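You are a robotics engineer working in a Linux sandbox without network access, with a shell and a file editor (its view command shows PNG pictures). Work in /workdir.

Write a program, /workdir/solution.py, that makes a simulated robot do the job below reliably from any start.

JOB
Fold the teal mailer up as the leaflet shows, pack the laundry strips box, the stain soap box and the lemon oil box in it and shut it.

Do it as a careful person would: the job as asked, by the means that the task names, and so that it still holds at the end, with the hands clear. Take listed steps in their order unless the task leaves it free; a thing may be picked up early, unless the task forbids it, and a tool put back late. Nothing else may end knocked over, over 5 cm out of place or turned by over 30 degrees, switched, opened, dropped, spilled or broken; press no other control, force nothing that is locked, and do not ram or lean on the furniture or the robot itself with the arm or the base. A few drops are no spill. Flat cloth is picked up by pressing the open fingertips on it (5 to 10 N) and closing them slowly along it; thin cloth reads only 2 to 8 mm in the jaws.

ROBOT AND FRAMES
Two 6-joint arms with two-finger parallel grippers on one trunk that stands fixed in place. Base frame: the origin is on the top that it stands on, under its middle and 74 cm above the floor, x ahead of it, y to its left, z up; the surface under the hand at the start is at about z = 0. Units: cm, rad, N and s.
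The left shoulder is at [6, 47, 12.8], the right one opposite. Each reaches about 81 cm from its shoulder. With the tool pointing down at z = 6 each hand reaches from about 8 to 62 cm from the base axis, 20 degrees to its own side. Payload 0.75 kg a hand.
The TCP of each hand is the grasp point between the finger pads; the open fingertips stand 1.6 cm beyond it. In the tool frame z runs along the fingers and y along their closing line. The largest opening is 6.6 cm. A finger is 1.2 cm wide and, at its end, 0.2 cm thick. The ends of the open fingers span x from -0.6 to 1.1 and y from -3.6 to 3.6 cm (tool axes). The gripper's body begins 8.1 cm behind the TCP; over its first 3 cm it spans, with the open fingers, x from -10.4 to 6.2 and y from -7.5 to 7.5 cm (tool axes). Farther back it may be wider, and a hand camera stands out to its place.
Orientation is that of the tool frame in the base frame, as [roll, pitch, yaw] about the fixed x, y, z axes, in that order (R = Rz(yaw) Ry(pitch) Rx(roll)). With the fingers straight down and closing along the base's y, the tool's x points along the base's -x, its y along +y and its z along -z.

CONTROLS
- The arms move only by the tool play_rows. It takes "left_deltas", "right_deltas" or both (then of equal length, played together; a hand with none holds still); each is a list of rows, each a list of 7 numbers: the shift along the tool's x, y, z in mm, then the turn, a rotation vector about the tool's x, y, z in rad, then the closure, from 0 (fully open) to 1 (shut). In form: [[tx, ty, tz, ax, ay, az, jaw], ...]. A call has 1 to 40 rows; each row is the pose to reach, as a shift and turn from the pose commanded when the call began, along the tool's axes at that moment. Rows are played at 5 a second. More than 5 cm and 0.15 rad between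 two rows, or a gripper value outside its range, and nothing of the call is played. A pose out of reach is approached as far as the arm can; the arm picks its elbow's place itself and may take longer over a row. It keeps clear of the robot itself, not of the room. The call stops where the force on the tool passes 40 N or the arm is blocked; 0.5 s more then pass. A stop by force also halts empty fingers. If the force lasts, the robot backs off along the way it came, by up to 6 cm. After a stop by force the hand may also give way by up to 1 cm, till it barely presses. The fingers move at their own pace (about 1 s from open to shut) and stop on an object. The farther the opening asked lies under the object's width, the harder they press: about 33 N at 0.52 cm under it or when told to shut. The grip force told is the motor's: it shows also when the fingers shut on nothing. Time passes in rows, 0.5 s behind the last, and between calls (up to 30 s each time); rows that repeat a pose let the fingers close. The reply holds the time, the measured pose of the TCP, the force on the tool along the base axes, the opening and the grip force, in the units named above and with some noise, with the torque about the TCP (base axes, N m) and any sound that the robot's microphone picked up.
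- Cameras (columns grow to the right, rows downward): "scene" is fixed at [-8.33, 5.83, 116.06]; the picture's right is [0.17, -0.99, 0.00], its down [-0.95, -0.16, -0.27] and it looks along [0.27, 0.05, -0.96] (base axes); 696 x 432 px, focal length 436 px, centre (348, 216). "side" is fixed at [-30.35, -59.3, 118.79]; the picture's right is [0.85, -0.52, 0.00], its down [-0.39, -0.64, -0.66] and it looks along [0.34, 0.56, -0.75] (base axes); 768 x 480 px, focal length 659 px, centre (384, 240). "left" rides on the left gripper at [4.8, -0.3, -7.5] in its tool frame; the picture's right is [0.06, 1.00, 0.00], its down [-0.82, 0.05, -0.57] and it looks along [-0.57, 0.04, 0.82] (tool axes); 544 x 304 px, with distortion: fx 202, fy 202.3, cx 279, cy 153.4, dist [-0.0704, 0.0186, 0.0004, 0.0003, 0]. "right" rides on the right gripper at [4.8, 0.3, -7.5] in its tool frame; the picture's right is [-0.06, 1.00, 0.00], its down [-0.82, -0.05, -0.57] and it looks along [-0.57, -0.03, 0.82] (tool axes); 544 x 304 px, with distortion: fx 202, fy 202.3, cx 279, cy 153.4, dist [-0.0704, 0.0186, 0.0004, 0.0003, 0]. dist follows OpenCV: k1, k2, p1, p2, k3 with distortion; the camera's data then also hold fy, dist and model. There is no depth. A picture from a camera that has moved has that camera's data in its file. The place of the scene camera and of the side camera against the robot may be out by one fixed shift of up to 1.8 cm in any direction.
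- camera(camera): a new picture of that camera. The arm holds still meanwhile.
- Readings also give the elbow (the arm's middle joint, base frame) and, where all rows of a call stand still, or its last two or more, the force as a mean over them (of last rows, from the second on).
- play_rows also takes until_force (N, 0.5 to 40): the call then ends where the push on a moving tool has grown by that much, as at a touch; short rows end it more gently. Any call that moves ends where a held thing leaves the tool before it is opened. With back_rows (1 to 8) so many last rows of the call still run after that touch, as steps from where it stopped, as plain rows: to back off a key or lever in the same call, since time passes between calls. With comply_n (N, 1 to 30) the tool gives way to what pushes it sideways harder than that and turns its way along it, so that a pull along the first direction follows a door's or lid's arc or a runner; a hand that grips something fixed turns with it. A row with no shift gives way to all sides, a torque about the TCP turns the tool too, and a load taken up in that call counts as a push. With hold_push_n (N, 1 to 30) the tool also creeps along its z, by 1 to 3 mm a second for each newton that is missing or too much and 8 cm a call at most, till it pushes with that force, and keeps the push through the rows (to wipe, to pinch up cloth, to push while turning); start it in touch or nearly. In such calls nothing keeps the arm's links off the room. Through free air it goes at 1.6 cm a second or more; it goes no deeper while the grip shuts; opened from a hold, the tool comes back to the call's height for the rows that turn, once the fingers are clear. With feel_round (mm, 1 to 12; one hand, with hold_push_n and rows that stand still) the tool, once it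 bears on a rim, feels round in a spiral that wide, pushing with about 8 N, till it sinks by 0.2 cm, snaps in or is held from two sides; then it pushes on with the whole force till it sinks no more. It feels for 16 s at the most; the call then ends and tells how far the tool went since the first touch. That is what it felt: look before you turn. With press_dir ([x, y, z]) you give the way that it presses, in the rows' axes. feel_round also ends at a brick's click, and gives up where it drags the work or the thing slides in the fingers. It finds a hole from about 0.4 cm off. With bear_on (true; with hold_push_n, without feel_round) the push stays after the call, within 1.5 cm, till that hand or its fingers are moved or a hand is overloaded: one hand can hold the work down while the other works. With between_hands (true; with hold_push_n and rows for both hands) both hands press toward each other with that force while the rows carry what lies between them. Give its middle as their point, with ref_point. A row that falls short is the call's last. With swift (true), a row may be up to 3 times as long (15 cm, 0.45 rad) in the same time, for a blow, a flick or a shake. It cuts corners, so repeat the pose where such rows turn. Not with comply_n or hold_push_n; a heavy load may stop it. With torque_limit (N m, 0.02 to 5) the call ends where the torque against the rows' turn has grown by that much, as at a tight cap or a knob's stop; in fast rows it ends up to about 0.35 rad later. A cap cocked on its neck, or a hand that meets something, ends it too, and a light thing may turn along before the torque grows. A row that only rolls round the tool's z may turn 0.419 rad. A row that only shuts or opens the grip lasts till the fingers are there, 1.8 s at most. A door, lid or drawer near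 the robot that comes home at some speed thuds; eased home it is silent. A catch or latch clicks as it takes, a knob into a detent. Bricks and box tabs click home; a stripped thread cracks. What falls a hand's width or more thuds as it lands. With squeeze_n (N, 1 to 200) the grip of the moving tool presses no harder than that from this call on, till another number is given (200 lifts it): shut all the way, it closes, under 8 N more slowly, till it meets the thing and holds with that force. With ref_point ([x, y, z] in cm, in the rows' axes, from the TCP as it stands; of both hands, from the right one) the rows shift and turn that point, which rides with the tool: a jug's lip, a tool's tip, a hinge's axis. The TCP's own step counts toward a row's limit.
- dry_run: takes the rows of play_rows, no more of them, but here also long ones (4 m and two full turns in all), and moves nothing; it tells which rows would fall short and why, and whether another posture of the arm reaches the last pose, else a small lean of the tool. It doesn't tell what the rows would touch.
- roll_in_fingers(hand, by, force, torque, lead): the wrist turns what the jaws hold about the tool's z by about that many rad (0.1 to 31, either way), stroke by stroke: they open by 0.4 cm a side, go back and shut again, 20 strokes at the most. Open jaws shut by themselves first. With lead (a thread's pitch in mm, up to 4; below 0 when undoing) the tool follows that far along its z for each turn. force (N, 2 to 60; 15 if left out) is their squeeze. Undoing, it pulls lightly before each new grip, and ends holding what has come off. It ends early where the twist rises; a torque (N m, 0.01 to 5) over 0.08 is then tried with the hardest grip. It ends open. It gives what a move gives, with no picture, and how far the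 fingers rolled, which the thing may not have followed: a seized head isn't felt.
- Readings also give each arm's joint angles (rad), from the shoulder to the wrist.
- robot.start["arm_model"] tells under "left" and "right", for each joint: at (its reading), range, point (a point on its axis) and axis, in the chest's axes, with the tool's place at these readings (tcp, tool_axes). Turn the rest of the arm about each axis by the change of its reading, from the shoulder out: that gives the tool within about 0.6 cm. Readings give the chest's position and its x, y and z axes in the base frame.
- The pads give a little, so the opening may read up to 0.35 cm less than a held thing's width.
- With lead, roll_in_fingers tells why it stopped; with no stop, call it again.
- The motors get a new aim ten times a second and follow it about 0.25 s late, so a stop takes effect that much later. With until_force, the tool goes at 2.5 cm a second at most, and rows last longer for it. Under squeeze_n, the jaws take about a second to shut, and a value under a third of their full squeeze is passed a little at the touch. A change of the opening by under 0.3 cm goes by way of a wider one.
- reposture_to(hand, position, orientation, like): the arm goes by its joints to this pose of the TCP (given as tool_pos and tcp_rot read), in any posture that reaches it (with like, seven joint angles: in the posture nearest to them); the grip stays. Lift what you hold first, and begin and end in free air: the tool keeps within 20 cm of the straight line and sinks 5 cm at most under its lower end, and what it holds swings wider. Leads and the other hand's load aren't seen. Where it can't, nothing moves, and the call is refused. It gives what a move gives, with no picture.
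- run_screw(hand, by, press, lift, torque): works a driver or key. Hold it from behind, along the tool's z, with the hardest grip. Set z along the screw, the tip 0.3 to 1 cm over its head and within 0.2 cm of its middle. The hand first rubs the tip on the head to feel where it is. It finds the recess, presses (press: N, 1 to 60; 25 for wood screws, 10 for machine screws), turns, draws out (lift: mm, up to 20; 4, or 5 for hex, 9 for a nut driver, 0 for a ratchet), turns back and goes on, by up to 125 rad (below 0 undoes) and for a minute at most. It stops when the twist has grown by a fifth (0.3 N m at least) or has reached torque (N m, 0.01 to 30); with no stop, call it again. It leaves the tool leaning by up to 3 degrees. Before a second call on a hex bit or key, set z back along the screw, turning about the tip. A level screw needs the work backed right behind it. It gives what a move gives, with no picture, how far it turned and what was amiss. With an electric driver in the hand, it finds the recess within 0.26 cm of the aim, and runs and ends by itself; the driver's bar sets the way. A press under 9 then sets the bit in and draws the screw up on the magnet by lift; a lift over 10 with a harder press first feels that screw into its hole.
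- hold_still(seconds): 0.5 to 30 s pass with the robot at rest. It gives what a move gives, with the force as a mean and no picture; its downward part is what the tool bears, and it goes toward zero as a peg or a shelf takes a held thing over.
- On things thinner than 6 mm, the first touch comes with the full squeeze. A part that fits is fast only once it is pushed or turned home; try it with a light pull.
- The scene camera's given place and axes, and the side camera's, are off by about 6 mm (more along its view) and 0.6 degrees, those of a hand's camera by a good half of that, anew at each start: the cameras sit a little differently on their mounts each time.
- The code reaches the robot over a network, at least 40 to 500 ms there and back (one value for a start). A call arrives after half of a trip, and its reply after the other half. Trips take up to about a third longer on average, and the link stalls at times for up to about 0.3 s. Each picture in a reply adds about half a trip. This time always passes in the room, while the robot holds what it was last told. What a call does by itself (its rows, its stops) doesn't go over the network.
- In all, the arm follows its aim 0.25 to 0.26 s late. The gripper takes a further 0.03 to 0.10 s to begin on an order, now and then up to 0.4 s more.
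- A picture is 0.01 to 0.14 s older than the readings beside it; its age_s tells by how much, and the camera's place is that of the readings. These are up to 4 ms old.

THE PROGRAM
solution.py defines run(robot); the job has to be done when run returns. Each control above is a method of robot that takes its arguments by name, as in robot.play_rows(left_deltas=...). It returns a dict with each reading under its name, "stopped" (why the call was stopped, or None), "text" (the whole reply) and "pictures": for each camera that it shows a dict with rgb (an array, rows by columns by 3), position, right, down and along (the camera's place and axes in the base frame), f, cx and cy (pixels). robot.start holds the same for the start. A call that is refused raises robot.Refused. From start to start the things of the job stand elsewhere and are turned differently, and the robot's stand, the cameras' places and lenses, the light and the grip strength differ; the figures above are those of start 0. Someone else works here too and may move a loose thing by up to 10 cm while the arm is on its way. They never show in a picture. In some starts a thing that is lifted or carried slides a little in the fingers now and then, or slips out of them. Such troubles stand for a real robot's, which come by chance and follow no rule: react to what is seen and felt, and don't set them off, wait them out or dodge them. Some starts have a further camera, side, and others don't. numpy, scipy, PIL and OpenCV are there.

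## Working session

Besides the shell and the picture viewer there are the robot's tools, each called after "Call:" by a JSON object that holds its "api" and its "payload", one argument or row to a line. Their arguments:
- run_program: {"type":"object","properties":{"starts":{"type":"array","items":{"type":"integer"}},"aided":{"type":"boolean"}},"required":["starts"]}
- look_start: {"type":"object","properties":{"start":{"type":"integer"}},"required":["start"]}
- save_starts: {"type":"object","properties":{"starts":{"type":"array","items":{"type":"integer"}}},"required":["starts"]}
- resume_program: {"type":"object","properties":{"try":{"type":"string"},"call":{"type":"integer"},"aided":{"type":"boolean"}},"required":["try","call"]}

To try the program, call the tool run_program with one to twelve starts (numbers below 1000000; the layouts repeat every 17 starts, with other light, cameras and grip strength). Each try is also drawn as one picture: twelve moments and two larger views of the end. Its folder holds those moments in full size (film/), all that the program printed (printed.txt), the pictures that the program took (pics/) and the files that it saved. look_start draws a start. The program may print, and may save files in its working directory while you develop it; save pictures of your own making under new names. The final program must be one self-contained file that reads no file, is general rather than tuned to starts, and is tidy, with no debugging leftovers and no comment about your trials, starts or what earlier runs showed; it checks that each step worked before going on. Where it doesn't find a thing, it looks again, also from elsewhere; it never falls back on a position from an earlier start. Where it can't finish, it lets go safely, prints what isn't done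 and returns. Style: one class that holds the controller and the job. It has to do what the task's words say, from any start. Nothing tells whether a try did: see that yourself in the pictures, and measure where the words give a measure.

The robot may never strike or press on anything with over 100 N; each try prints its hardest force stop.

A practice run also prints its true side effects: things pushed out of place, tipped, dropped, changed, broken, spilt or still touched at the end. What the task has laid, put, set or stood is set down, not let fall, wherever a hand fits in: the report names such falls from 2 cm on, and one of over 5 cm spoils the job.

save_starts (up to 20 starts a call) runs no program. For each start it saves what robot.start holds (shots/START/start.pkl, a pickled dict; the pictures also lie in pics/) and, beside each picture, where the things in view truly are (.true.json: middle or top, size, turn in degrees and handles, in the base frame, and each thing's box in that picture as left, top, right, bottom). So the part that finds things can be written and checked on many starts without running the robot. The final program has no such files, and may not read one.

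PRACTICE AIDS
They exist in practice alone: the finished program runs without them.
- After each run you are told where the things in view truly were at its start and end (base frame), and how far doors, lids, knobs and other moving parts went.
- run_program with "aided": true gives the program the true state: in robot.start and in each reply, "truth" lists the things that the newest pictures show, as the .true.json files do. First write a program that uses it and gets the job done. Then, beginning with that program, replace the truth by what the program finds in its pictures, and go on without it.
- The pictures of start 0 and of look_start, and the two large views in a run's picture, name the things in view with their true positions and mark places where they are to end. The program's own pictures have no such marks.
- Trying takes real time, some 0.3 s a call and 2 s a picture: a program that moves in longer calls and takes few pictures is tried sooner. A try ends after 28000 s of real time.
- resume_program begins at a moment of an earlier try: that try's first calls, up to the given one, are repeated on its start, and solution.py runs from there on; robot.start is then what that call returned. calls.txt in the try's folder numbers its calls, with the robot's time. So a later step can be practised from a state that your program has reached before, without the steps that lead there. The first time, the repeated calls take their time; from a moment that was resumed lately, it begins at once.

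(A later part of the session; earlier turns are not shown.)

View /workdir/tmp/v.png

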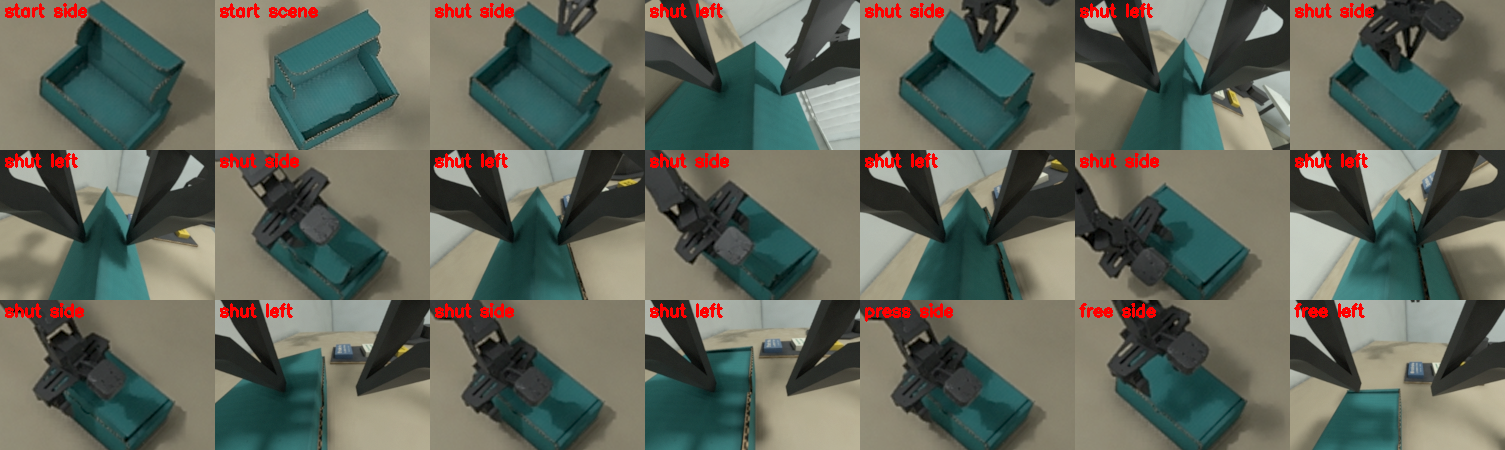

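```bash
cd /workdir; ls; ls dev; wc -l dev/*.py; cat dev/lib.py dev/ctl.py
```

```text
dev
pics
runs
shots
solution.py
start0
tmp
__pycache__
ctl.py
exp.py
fake.py
lib.py
mkf.py
nav.py
old1.py
ops.py
plan.py
view.py
vis.py
   70 dev/ctl.py
    4 dev/exp.py
   44 dev/fake.py
  143 dev/lib.py
    9 dev/mkf.py
   86 dev/nav.py
   38 dev/old1.py
  254 dev/ops.py
   25 dev/plan.py
   24 dev/view.py
   76 dev/vis.py
  773 total
import numpy as np, pickle, os, cv2
from scipy.spatial.transform import Rotation as Rot
np.set_printoptions(precision=2,suppress=True,linewidth=160)
A=lambda *a: np.array(a if len(a)>1 else a[0],float)
unit=lambda v: np.asarray(v,float)/np.linalg.norm(v)
rad=np.radians; deg=np.degrees
def rv(v): return Rot.from_rotvec(v).as_matrix()
def lg(R): return Rot.from_matrix(R).as_rotvec()
def Rz(a): return rv([0,0,a])
def frame(z,y):
    z=unit(z); y=np.asarray(y,float); y=unit(y-z*(y@z)); return np.column_stack([np.cross(y,z),y,z])
def framex(z,x):
    z=unit(z); x=np.asarray(x,float); x=unit(x-z*(x@z)); return np.column_stack([x,np.cross(z,x),z])
DOWN=frame([0,0,-1],[0,1,0])
SHORT={'right inner wall':'Ri','right wall top':'Rt','right outer wall':'Ro','left inner wall':'Li','left wall top':'Lt','left outer wall':'Lo','front wall':'F','back wall':'B','lid':'Lid','tuck flap':'Tk','right front ear':'eRF','left front ear':'eLF','right back ear':'eRB','left back ear':'eLB','right lid wing':'wR','left lid wing':'wL'}
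class Bot:
    def __init__(s,robot):
        s.r=robot; s.last=robot.start; s.T={}; s.n=0; s.out=open('log.txt','w'); s.k=0; s.shots=[]
        s.cmd={}; s.jaw={}
        s.note(robot.start)
        for h in('left','right'):
            if h+'_tool_pos' not in s.last: s.last=s.call('hold_still',seconds=0.5)
            s.cmd[h]=s.pose(h); s.jaw[h]=float(np.clip(1-s.last[h+'_grip_width']/6.6,0,1))
            if s.jaw[h]<0.03: s.jaw[h]=0
            if s.jaw[h]>0.9: s.jaw[h]=1
    def log(s,*a): print(*a,file=s.out,flush=True)
    def note(s,r):
        for t in r.get('truth') or []: s.T[t['name']]=t
        s.cur={t['name']:t for t in r.get('truth') or []} or getattr(s,'cur',{})
    def call(s,name,**k):
        r=getattr(s.r,name)(**k); s.n+=1; s.note(r)
        if 'left_tool_pos' in r: s.last=r
        if r.get('stopped'): s.log('  STOPPED',s.n,name,r['stopped'].split('(the readings')[0].replace('the force on the tool passed its limit','force'),[canon(h,r[h+'_joint angles']) for h in SH if h+' hand' in r['stopped']])
        for key in r:
            if any(w in key for w in('sound','heard','short','note','out of reach')): s.log('  ',s.n,key,r[key])
        return r
    def pose(s,h): return A(s.last[h+'_tool_pos']),Rot.from_euler('xyz',s.last[h+'_tcp_rot']).as_matrix()
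    def tip(s,h,off=(0,0,1.6)):
        p,R=s.pose(h); return p+R@A(off)
    def goto(s,h,p,R,like=None):
        k=dict(like=like) if like is not None else {}
        r=s.call('reposture_to',hand=h,position=[float(x) for x in p],orientation=[float(x) for x in Rot.from_matrix(R).as_euler('xyz')],**k)
        s.cmd[h]=(A(p),R); return r
    def play(s,step=2.0,turn=0.12,**kw):
        """left/right: list of waypoints (p,R,jaw) same count; interpolated together"""
        W={h:kw.pop(h) for h in('left','right') if kw.get(h) is not None}
        kw.pop('left',None);kw.pop('right',None)
        N=max(len(w) for w in W.values())
        rows={h:[] for h in W}; prev={h:(*s.cmd[h],s.jaw[h]) for h in W}
        for i in range(N):
            nx={}
            for h in W:
                w=W[h][min(i,len(W[h])-1)]
                nx[h]=(prev[h][0] if w[0] is None else A(w[0]),prev[h][1] if w[1] is None else w[1],prev[h][2] if len(w)<3 or w[2] is None else w[2])
            n=max(1,int(np.ceil(max(max(np.linalg.norm(nx[h][0]-prev[h][0])/step,np.linalg.norm(lg(prev[h][1].T@nx[h][1]))/turn) for h in W)-1e-6)))
            for h in W:
                a,b=prev[h],nx[h]; d=lg(a[1].T@b[1])
                for j in range(1,n+1): rows[h].append((a[0]+(b[0]-a[0])*j/n,a[1]@rv(d*j/n),a[2]+(b[2]-a[2])*j/n))
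            prev=nx
        M=len(next(iter(rows.values())))
        for i in range(0,M,40):
            k={}
            for h in W:
                p0,R0=s.cmd[h]
                k[h+'_deltas']=[[float(x) for x in(*(R0.T@(p-p0)*10),*lg(R0.T@R),np.clip(j,0,1))] for p,R,j in rows[h][i:i+40]]
            r=s.call('play_rows',**k,**kw)
            for h in W:
                p,R,j=rows[h][i:i+40][-1]; s.cmd[h]=(p,R); s.jaw[h]=j
            if r.get('stopped'):
                for h in W: s.cmd[h]=s.pose(h)
                break
        return r
    def move(s,h,p=None,R=None,jaw=None,**kw): return s.play(**{h:[(p,R,jaw)]},**kw)
    def grip(s,h,jaw,**kw): return s.play(**{h:[(None,None,jaw)]*2},**kw)
    def st(s,h,tag=''):
        p,R=s.pose(h); c,C=s.cmd[h]
        s.log(f'{s.n} {tag} {h[0]} p',p,'err',p-c,'rerr',deg(lg(R@C.T)),'F',A(s.last[h+'_force']),'w',s.last[h+'_grip_width'])
    def pic(s,c):
        r=s.call('camera',camera=c); return r['pictures'][c]
    def look(s,tag='',cams=('scene',)):
        T={}
        for c in cams:
            p=s.pic(c); T.update(s.cur); s.shots.append((tag,c,p,dict(s.cur),dict((k,v) for k,v in s.last.items() if k not in('pictures','truth','text'))))
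        m=T.get('teal mailer')
        s.log(s.n,tag,'M',(m['centre'],m['yaw'],m['tilt']) if m else None,' '.join(f"{v}={T['teal mailer '+k]['now']:.0f}" for k,v in SHORT.items() if 'teal mailer '+k in T and abs(T['teal mailer '+k]['now'])>=1))
    def mail(s):
        m=s.T['teal mailer']; return A(*m['centre'][:2],0),Rz(rad(m['yaw']))
    def save(s):
        pickle.dump(s.shots,open('shots.pkl','wb'))
        pickle.dump((s.cmd,s.jaw,s.n),open('state.pkl','wb'))
SH={'left':A(6,47,12.8),'right':A(6,-47,12.8)}
L1,L2,L3,E0=30.585,30.0,20.0,0.196
def ik(h,p,R,flip=False):
    """joint angles (6) or None; arm plane angle, shoulder, elbow, roll, pitch, roll"""
    w=A(p)-L3*R[:,2]-SH[h]; psi=np.arctan2(w[1],w[0]); r=np.hypot(w[0],w[1]); d=np.hypot(r,w[2])
    c=(d*d-L1*L1-L2*L2)/(2*L1*L2)
    if abs(c)>1: return None
    e=np.arccos(c); a=np.arctan2(r,w[2])-np.arctan2(L2*np.sin(e),L1+L2*c)
    j1=a-E0; j3=e+E0
    F=Rz(psi)@rv([0,j1+j3,0]); Q=F.T@R
    j4,j5,j6=Rot.from_matrix(Q).as_euler('ZYZ')
    if flip: j4,j5,j6=j4+np.pi,-j5,j6+np.pi
    wrap=lambda x:(x+np.pi)%(2*np.pi)-np.pi
    return A(psi,j1,j3,wrap(j4),j5,wrap(j6))
def reach(h,p,R): return np.linalg.norm(A(p)-L3*R[:,2]-SH[h])
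def lean(az,tilt):
    """tool z: tilted from straight down toward azimuth az (deg)"""
    return A(np.sin(rad(tilt))*np.cos(rad(az)),np.sin(rad(tilt))*np.sin(rad(az)),-np.cos(rad(tilt)))
def _servo(s,h,p,R=None,n=3,tol=0.12,**kw):
    R=s.cmd[h][1] if R is None else R
    s.move(h,p,R,**kw)
    for i in range(n):
        e=A(p)-s.pose(h)[0]
        if np.linalg.norm(e)<tol: break
        s.move(h,s.cmd[h][0]+e)
Bot.servo=_servo
def _touch(s,h,f=6,d=4,dirn=(0,0,-1)):
    return s.move(h,s.cmd[h][0]+d*A(dirn),step=0.3,until_force=f)
Bot.touch=_touch
def _press(s,h,f=10,n=6,bear=True):
    R=s.cmd[h][1]
    r=s.play(**{h:[(None,None)]*n},hold_push_n=f,press_dir=[float(x) for x in R.T@A(0,0,-1)],**(dict(bear_on=True) if bear else {}))
    s.cmd[h]=(s.pose(h)[0],R); return r
Bot.press=_press
def proj(p,X):
    d=np.atleast_2d(X)-p['position']; z=d@p['along']; x=d@p['right']/z; y=d@p['down']/z
    if 'dist' in p:
        k1,k2,p1,p2,_=p['dist']; r=x*x+y*y; g=1+k1*r+k2*r*r; x,y=x*g+2*p1*x*y+p2*(r+2*x*x),y*g+p1*(r+2*y*y)+2*p2*x*y
    return np.stack([p['cx']+p['f']*x,p['cy']+p.get('fy',p['f'])*y],-1)
def true_pose(T):
    """mailer pose refined from part centres"""
    m=T['teal mailer']; P=[];Q=[]
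    for n,uv in{'teal mailer':(0,0),'teal mailer lid':(0,19.74),'teal mailer tuck flap':(0,29.17),'teal mailer back wall':(0,9.96),'teal mailer right outer wall':(13.88,0),'teal mailer left outer wall':(-13.88,0),'teal mailer right inner wall':(21.61,0),'teal mailer left inner wall':(-21.61,0),'teal mailer right lid wing':(11.87,19.8),'teal mailer left lid wing':(-11.87,19.8),'teal mailer right back ear':(12.87,9.8),'teal mailer left back ear':(-12.87,9.8)}.items():
        if n in T: P.append(complex(*uv)); Q.append(complex(*T[n]['centre'][:2]))
    P=np.array(P);Q=np.array(Q); a=np.angle(((Q-Q.mean())*np.conj(P-P.mean())).sum()); c=Q.mean()-P.mean()*np.exp(1j*a)
    return A(c.real,c.imag,0),a
def axes_points(h,q):
    """joint axes and points of the canonical arm"""
    F0=Rz(q[0]); s=SH[h]; e=s+L1*(F0@rv([0,q[1]+E0,0]))[:,2]; F=F0@rv([0,q[1]+q[2],0]); w=e+L2*F[:,2]
    G=F@Rz(q[3]); H=G@rv([0,q[4],0]); R=H@Rz(q[5])
    return A([0,0,1],F0[:,1],F0[:,1],F[:,2],G[:,1],H[:,2]),A(s,s,e,w,w,w),w+L3*R[:,2],R
def canon(h,j):
    j=A(j)[[0,1,3,4,5,6]]; return j*(A(-1,1,1,-1,1,-1) if h=='left' else 1)
from lib import *
OFF={'left':rad([1.0,0.4,-1.15,-0.83,3.0,0.33]),'right':rad([1.02,0.36,-0.55,-2.06,-0.79,0.6])}
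TIP=A(0,0,1.6); UP=A(0,0,1)
def grav(q,h):
    ax,pt,P,R=axes_points(h,q)
    ms=[(0.8,(pt[1]+pt[2])/2,2),(0.7,(pt[2]+pt[3])/2,3),(0.9,P-R[:,2]*12-R[:,0]*0.8,6)]
    return A([sum(m*9.81*ax[j]@np.cross(c-pt[j],[0,0,-1])/100 for m,c,k in ms if j<k) for j in range(6)])
FA=rad([.14,.11,.13,.2,.29,.17]); FB=rad([0,.15,.14,.57,.48,.72]); FC=rad([0,.10,.11,.2,0,.3])
def ikn(h,p,R,q0,w=(0,0,0,1,1,1)):
    c=[ik(h,p,R,f) for f in(False,True)]
    return None if c[0] is None else min(c,key=lambda q:np.abs(q-q0)@A(w)+(9 if q[4]<-1.8 else 0))
def jw(w): return float(np.clip(1-w/6.6,0,1))
class C(Bot):
    """poses are (tip between the fingers, R) in the true frame"""
    def __init__(s,robot):
        super().__init__(robot); s.aim={}; s.fs={}; s.q={}
        for h in('left','right'):
            s.aim[h]=s.now(h); s.fs[h]=np.zeros(6); s.q[h]=s.qt(h)
    def qt(s,h): return canon(h,s.last[h+'_joint angles'])+OFF[h]
    def now(s,h):
        p,R=s.pose(h); q0=canon(h,s.last[h+'_joint angles']); q=ikn(h,p,R,q0)
        if q is None or np.abs(q-q0).max()>0.05: q=q0
        _,_,P,R=axes_points(h,q+OFF[h]); return P+R@TIP,R
    def motor(s,h,P,R,F=None):
        q=ikn(h,P-R@TIP,R,s.q[h])
        if q is None: raise ValueError(f'{h} cannot reach {P} {reach(h,P-R@TIP,R):.1f}')
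        dq=(q-s.q[h]+np.pi)%(2*np.pi)-np.pi; s.fs[h]=np.clip(s.fs[h]+dq/0.003,-1,1); s.q[h]=q; g=grav(q,h)
        c=q-OFF[h]-FB*g+s.fs[h]*(FA+FC*np.abs(g))
        if F is not None:
            ax,pt,_,_=axes_points(h,q); c=c+np.cross(ax,(P-pt)/100)@F*A(1/300,1/300,1/300,1/100,1/100,1/80)
        _,_,p,Rr=axes_points(h,c); return p,Rr
    def go(s,h,P,R,w=None):
        if w is not None and abs(jw(w)-s.jaw[h])>0.01: s.jaws(h,w)
        q=ikn(h,A(P)-R@TIP,R,np.zeros(6)*A(1,1,1,1,1,1),(0,0,0,1,0,0.5))
        if q is None: raise ValueError(f'{h} cannot reach {P} {reach(h,A(P)-R@TIP,R):.1f}')
        s.fs[h]=np.clip(s.fs[h]+(q-s.q[h])/0.003,-1,1); s.q[h]=q; j=q*(A(-1,1,1,-1,1,-1) if h=='left' else 1)
        s.aim[h]=(A(P),R); return s.goto(h,*s.motor(h,A(P),R),like=[float(x) for x in(j[0],j[1],0,*j[2:])])
    def jaws(s,h,w,**kw): return Bot.play(s,**{h:[(None,None,jw(w))]*2},**kw)
    def path(s,h,pts,step=1.5,turn=0.09,F=None,**kw):
        """pts: (P,R,width) with None for unchanged"""
        a=(*s.aim[h],s.jaw[h]); rows=[]
        for w in pts:
            b=(a[0] if w[0] is None else A(w[0]),a[1] if len(w)<2 or w[1] is None else w[1],a[2] if len(w)<3 or w[2] is None else jw(w[2]))
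            d=lg(a[1].T@b[1]); n=max(1,int(np.ceil(max(np.linalg.norm(b[0]-a[0])/step,np.linalg.norm(d)/turn)-1e-6)))
            for j in range(1,n+1): rows.append((*s.motor(h,a[0]+(b[0]-a[0])*j/n,a[1]@rv(d*j/n),F),a[2]+(b[2]-a[2])*j/n))
            a=b
        s.aim[h]=a[:2]; r=Bot.play(s,step=4.5,turn=0.14,**{h:rows},**kw)
        if r.get('stopped'): s.aim[h]=s.now(h)
        return r
    def to(s,h,P=None,R=None,w=None,**kw): return s.path(h,[(P,R,w)],**kw)
    def by(s,h,d,**kw): return s.to(h,s.aim[h][0]+A(d),**kw)
    def frame_m(s):
        c,a=true_pose(s.T) if getattr(s,'flat',False) else (A(*s.T['teal mailer']['centre'][:2],0),rad(s.T['teal mailer']['yaw']))
        s.c,s.M=c,Rz(a)
    def W(s,*p): return s.c+s.M@A(*p)
    def ts(s,h,tag=''):
        P,R=s.now(h); a,Ra=s.aim[h]; L=lambda v:s.M.T@v
        s.log(f'{s.n} {tag} {h[0]} uvz',L(P-s.c),'err',L(P-a),'r',np.round(deg(L(lg(R@Ra.T))),1),'F',np.round(L(A(s.last[h+'_force'])),0),'w',s.last[h+'_grip_width'])
    def ori(s,h,P,z,y=None,x=None,prefer=None):
        """tool along z (mailer frame), closing line along +-y, whichever the wrist likes"""
        best=None
        for sg in(1,-1):
            R=s.M@(frame(z,sg*A(y)) if y is not None else framex(z,sg*A(x))); q=ik(h,P-R@TIP,R)
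            if q is None: continue
            cost=abs(q[5]) if prefer is None else -R[:,0]@(s.M@A(prefer))
            if best is None or cost<best[0]: best=(cost,R)
        if best is None: raise ValueError(f'{h} cannot reach {P}')
        return best[1]
    def park(s,h):
        s.go(h,A(30,38 if h=='left' else -25,24),DOWN)
```

```bash
cd /workdir; cat dev/nav.py dev/plan.py
```

```text
from ctl import *
import vis
HULL=A([(0,0,1.2,.5),(0,0,0,1),(0,0,-1.5,1.6),(0,0,-3.2,2.2),(0,0,-5.2,2.9),(-9,0,-11.8,3.0),(-5,0,-12.5,1.8),(5.4,0,-8.2,1.2),(-1,0,-11.5,3.3),(-1,0,-16,3.3),(0,0,-20,3.6)]+[(x,y,-8.6,1.4) for x in(-.8,1.8) for y in(-6.6,-4.6,-2.6,2.6,4.6,6.6)])
QLO=A(-3.0,-1.75,0.15,-2.98,-1.78,-2.98); QHI=A(3.0,1.18,2.75,2.98,2.15,2.98)
def _grid(pts,d=1.5):
    lo,hi=pts[:,:2].min(0),pts[:,:2].max(0); poly=pts[:,:2].astype(np.float32)
    G=[(u,v,.15) for u in np.arange(lo[0]+.3,hi[0],d) for v in np.arange(lo[1]+.3,hi[1],d) if cv2.pointPolygonTest(poly,(float(u),float(v)),False)>0]
    return np.vstack([A(G).reshape(-1,3)]+[np.linspace(a,b,int(np.linalg.norm(a-b)/d)+1,endpoint=False) for a,b in zip(pts,np.roll(pts,-1,0))])
GRID={n:_grid(p[3]) for n,p in vis.PAN.items()}
CEN={'F':(0,-9.85),'B':(0,9.96),'Lid':(0,19.74),'Tk':(0,29.17)}
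for g,n in((1,'R'),(-1,'L')): CEN.update({n+'o':(g*13.88,0),n+'t':(g*17.75,0),n+'i':(g*21.61,0),'w'+n:(g*11.87,19.8),'e'+n+'B':(g*12.87,9.8),'e'+n+'F':(g*12.87,-9.8)})
CEN={k:A(*v,.15) for k,v in CEN.items()}
def spheres(h,q,w=0):
    ax,pt,P,R=axes_points(h,q); S=[P+HULL[:,:3]@R.T,np.linspace(pt[3],pt[2],7)[1:]]; r=[HULL[:,3],np.full(6,3.8)]
    if w>1: S.append(P+A([(0,k*(w/2+y),z) for k in(1,-1) for y,z in((0,1.2),(.6,-1),(1,-3.5))])@R.T); r.append([.5,1.1,1.7]*2)
    return np.vstack(S),np.concatenate(r)
def gap(a,b): return (np.linalg.norm(a[0][:,None]-b[0],axis=2)-a[1][:,None]-b[1]).min()
OTHER={'left':'right','right':'left'}
class N(C):
    def __init__(s,robot):
        super().__init__(robot); s.ang={}
    def look(s,tag='',cams=('scene',)):
        T={}
        for c in cams:
            p=s.pic(c); T.update(s.cur); s.shots.append((tag,c,p,dict(s.cur),dict((k,v) for k,v in s.last.items() if k not in('pictures','truth','text'))))
            s.ang.update({v:s.cur['teal mailer '+k]['now'] for k,v in SHORT.items() if 'teal mailer '+k in s.cur})
        m=s.T['teal mailer']; s.frame_m(); s.infer(T)
        s.log(s.n,tag,'M',m['centre'][:2],m['yaw'],m['tilt'] or '',' '.join(f"{k}={v:.0f}" for k,v in s.ang.items() if abs(v-getattr(s,'told',{}).get(k,0))>=1)); s.told=dict(s.ang)
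    def infer(s,T):
        if type(s.r).__name__=="Fake": return
        seen={v:T['teal mailer '+k] for k,v in SHORT.items() if 'teal mailer '+k in T}; hid=set()
        for n in seen:
            while n!='base':
                if n not in seen: hid.add(n)
                n=vis.PAN[n][0]
        hid=sorted(hid)
        if not hid: return
        def f(x):
            Fr=vis.frames({**s.ang,**dict(zip(hid,x))}); return np.r_[np.concatenate([s.c+s.M@(Fr[n][0]@CEN[n]+Fr[n][1])-t['centre'] for n,t in seen.items()]),0.002*(x-x0)]
        x0=A([s.ang.get(n,0.) for n in hid]); s.ang.update(zip(hid,vis.least_squares(f,x0).x))
    def cloud(s):
        X=np.vstack([GRID[n]@R.T+t for n,(R,t) in vis.frames(s.ang).items()]); return s.c+X@s.M.T,np.full(len(X),0.3)
    def track(s,h,poses):
        """joint path for poses, on the wrist branch with the most room"""
        best=(-9,None)
        for flip in(False,True):
            Q=[ik(h,poses[0][0]-poses[0][1]@TIP,poses[0][1],flip)]
            for p in poses[1:]:
                if Q[-1] is not None: Q.append(ikn(h,p[0]-p[1]@TIP,p[1],Q[-1]))
            if Q[-1] is None: raise ValueError(f'{h} cannot reach {poses[len(Q)-1][0]}')
            Q=np.unwrap(A(Q),axis=0); m=min((Q-QLO).min(),(QHI-Q).min(),np.abs(Q[:,4]).min()-0.22,0.3)-0.01*flip
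            if m>best[0]: best=(m,Q)
        return best
    def dense(s,pts,a=None):
        out=[]; a=a or pts[0]
        for w in pts:
            b=(a[0] if w[0] is None else A(w[0]),a[1] if len(w)<2 or w[1] is None else w[1]); d=lg(a[1].T@b[1]); n=int(max(np.linalg.norm(b[0]-a[0])/2,np.linalg.norm(d)/.1))+1
            out+=[(a[0]+(b[0]-a[0])*j/n,a[1]@rv(d*j/n)) for j in range(1,n+1)]; a=b
        return out
    def room(s,h,q0,q1,obs,w):
        S=[spheres(h,q0+(q1-q0)*t,w) for t in np.linspace(0,1,16)]
        g=A([min(gap(a,obs),(a[0][:,2]-a[1]).min()-1.5) for a in S]); return (g-np.minimum(np.linspace(g[0]-.3,g[0]+12,16),np.minimum(np.linspace(g[-1]+12,g[-1]-.3,16),2.5))).min()
    def goq(s,h,q):
        _,_,P,R=axes_points(h,q); P=P+R@TIP; s.fs[h]=np.clip(s.fs[h]+(q-s.q[h])/0.003,-1,1); s.q[h]=q; j=q*(A(-1,1,1,-1,1,-1) if h=='left' else 1)
        s.aim[h]=(P,R); s.goto(h,*s.motor(h,P,R),like=[float(x) for x in(j[0],j[1],0,*j[2:])])
    def reach_q(s,h,q,w=None):
        o=OTHER[h]; a,c=s.cloud(),spheres(o,s.q[o],6.6*(1-s.jaw[o])); obs=np.vstack([a[0],c[0]]),np.r_[a[1],c[1]]; q0=s.q[h]; ww=max(w or 0,6.6*(1-s.jaw[h]))
        via=[]
        if s.room(h,q0,q,obs,ww)<0:
            sg=1 if h=='left' else -1; cands=[]
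            for t in(0.5,0,1):
                for up in(0.3,0.6):
                    for out in(0,0.35): cands.append([q0+(q-q0)*t+A(sg*out,-up,0,0,0,0)])
            cands+=[[q0+A(sg*out,-up,0,0,0,0),q+A(sg*out,-up,0,0,0,0)] for up in(0.25,0.5) for out in(0,0.3)]
            sc=[min(s.room(h,x,y,obs,ww) for x,y in zip([q0]+v,v+[q])) for v in cands]; k=next((i for i,x in enumerate(sc) if x>=0),int(np.argmax(sc))); via=cands[k]
            if sc[k]<0: s.log('  tight transit',h,round(sc[k],1))
        for v in via: s.goq(h,v)
        s.goq(h,q)
        if w is not None and abs(jw(w)-s.jaw[h])>0.01: s.jaws(h,w)
    def begin(s,h,pts,w=None):
        """go to pts[0] in a posture from which all pts can be run"""
        m,Q=s.track(h,s.dense(pts))
        if m<0: s.log('  joint margin',h,round(m,2),Q.min(0),Q.max(0),np.abs(Q[:,4]).min().round(2))
        s.reach_q(h,Q[0],w)
    def go(s,h,P,R,w=None): s.begin(h,[(A(P),R)],w)
    def park(s,h): s.go(h,A(30,42 if h=='left' else -28,24),DOWN)
from ops import *
def ikv(h,P,R):
    """P tip (...,3), R (...,3,3) -> q (...,6), nan when out of reach"""
    w=P-(L3+1.6)*R[...,2]-SH[h]; psi=np.arctan2(w[...,1],w[...,0]); r=np.hypot(w[...,0],w[...,1]); c=(r*r+w[...,2]**2-L1*L1-L2*L2)/(2*L1*L2)
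    e=np.arccos(np.clip(c,-1,1)); a=np.arctan2(r,w[...,2])-np.arctan2(L2*np.sin(e),L1+L2*c); t=a+e
    cp,sp,ct,st=np.cos(psi),np.sin(psi),np.cos(t),np.sin(t); F=np.stack([np.stack([cp*ct,sp*ct,-st],-1),np.stack([-sp,cp,0*t],-1),np.stack([cp*st,sp*st,ct],-1)],-2); Q=F@R
    return np.stack([psi,a-E0,np.where(c>1,1-c,e)+E0,np.arctan2(Q[...,1,2],Q[...,0,2]),np.arccos(np.clip(Q[...,2,2],-1,1)),np.arctan2(Q[...,2,1],-Q[...,2,0])],-1),r
def marg(h,P,R):
    q,r=ikv(h,P,R); best=-9
    for flip in(0,1):
        Q=q.copy()
        if flip: Q[...,3]+=np.pi; Q[...,5]+=np.pi; Q[...,4]*=-1
        Q=np.unwrap((Q+np.pi)%(2*np.pi)-np.pi,axis=-2)
        m=np.minimum(np.minimum(Q-A(-3,-1.75,.55,-2.98,-1.78,-2.98),QHI-Q).min((-1,-2)),np.minimum(np.abs(Q[...,4]).min(-1)-.25,(r.min(-1)-17)/30)); best=np.maximum(best,m)
    return best
def scan(hp,xs=range(20,42,3),ys=range(0,30,3),yaws=range(-135,-44,15)):
    """hp: list of (hand, poses in mailer frame)"""
    G=A([(x,y,a) for a in yaws for y in ys for x in xs]); M=Rot.from_euler('z',G[:,2:],degrees=True).as_matrix(); out=9
    for h,poses in hp:
        P=A([p[0] for p in poses]); R=A([p[1] for p in poses]); out=np.minimum(out,marg(h,np.einsum('gij,nj->gni',M,P)+np.c_[G[:,:2],0*G[:,0]][:,None],M[:,None]@R))
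    return G,out
class Local:
    c=np.zeros(3); M=np.eye(3); ang=dict(B=90,Lid=0,Tk=70)
    def W(s,*p): return A(*p)
def top(G,m,n=4): return (m>0.1).sum(),[(*G[i].astype(int).tolist(),round(float(m[i]),2)) for i in np.argsort(-m)[:n]]
```

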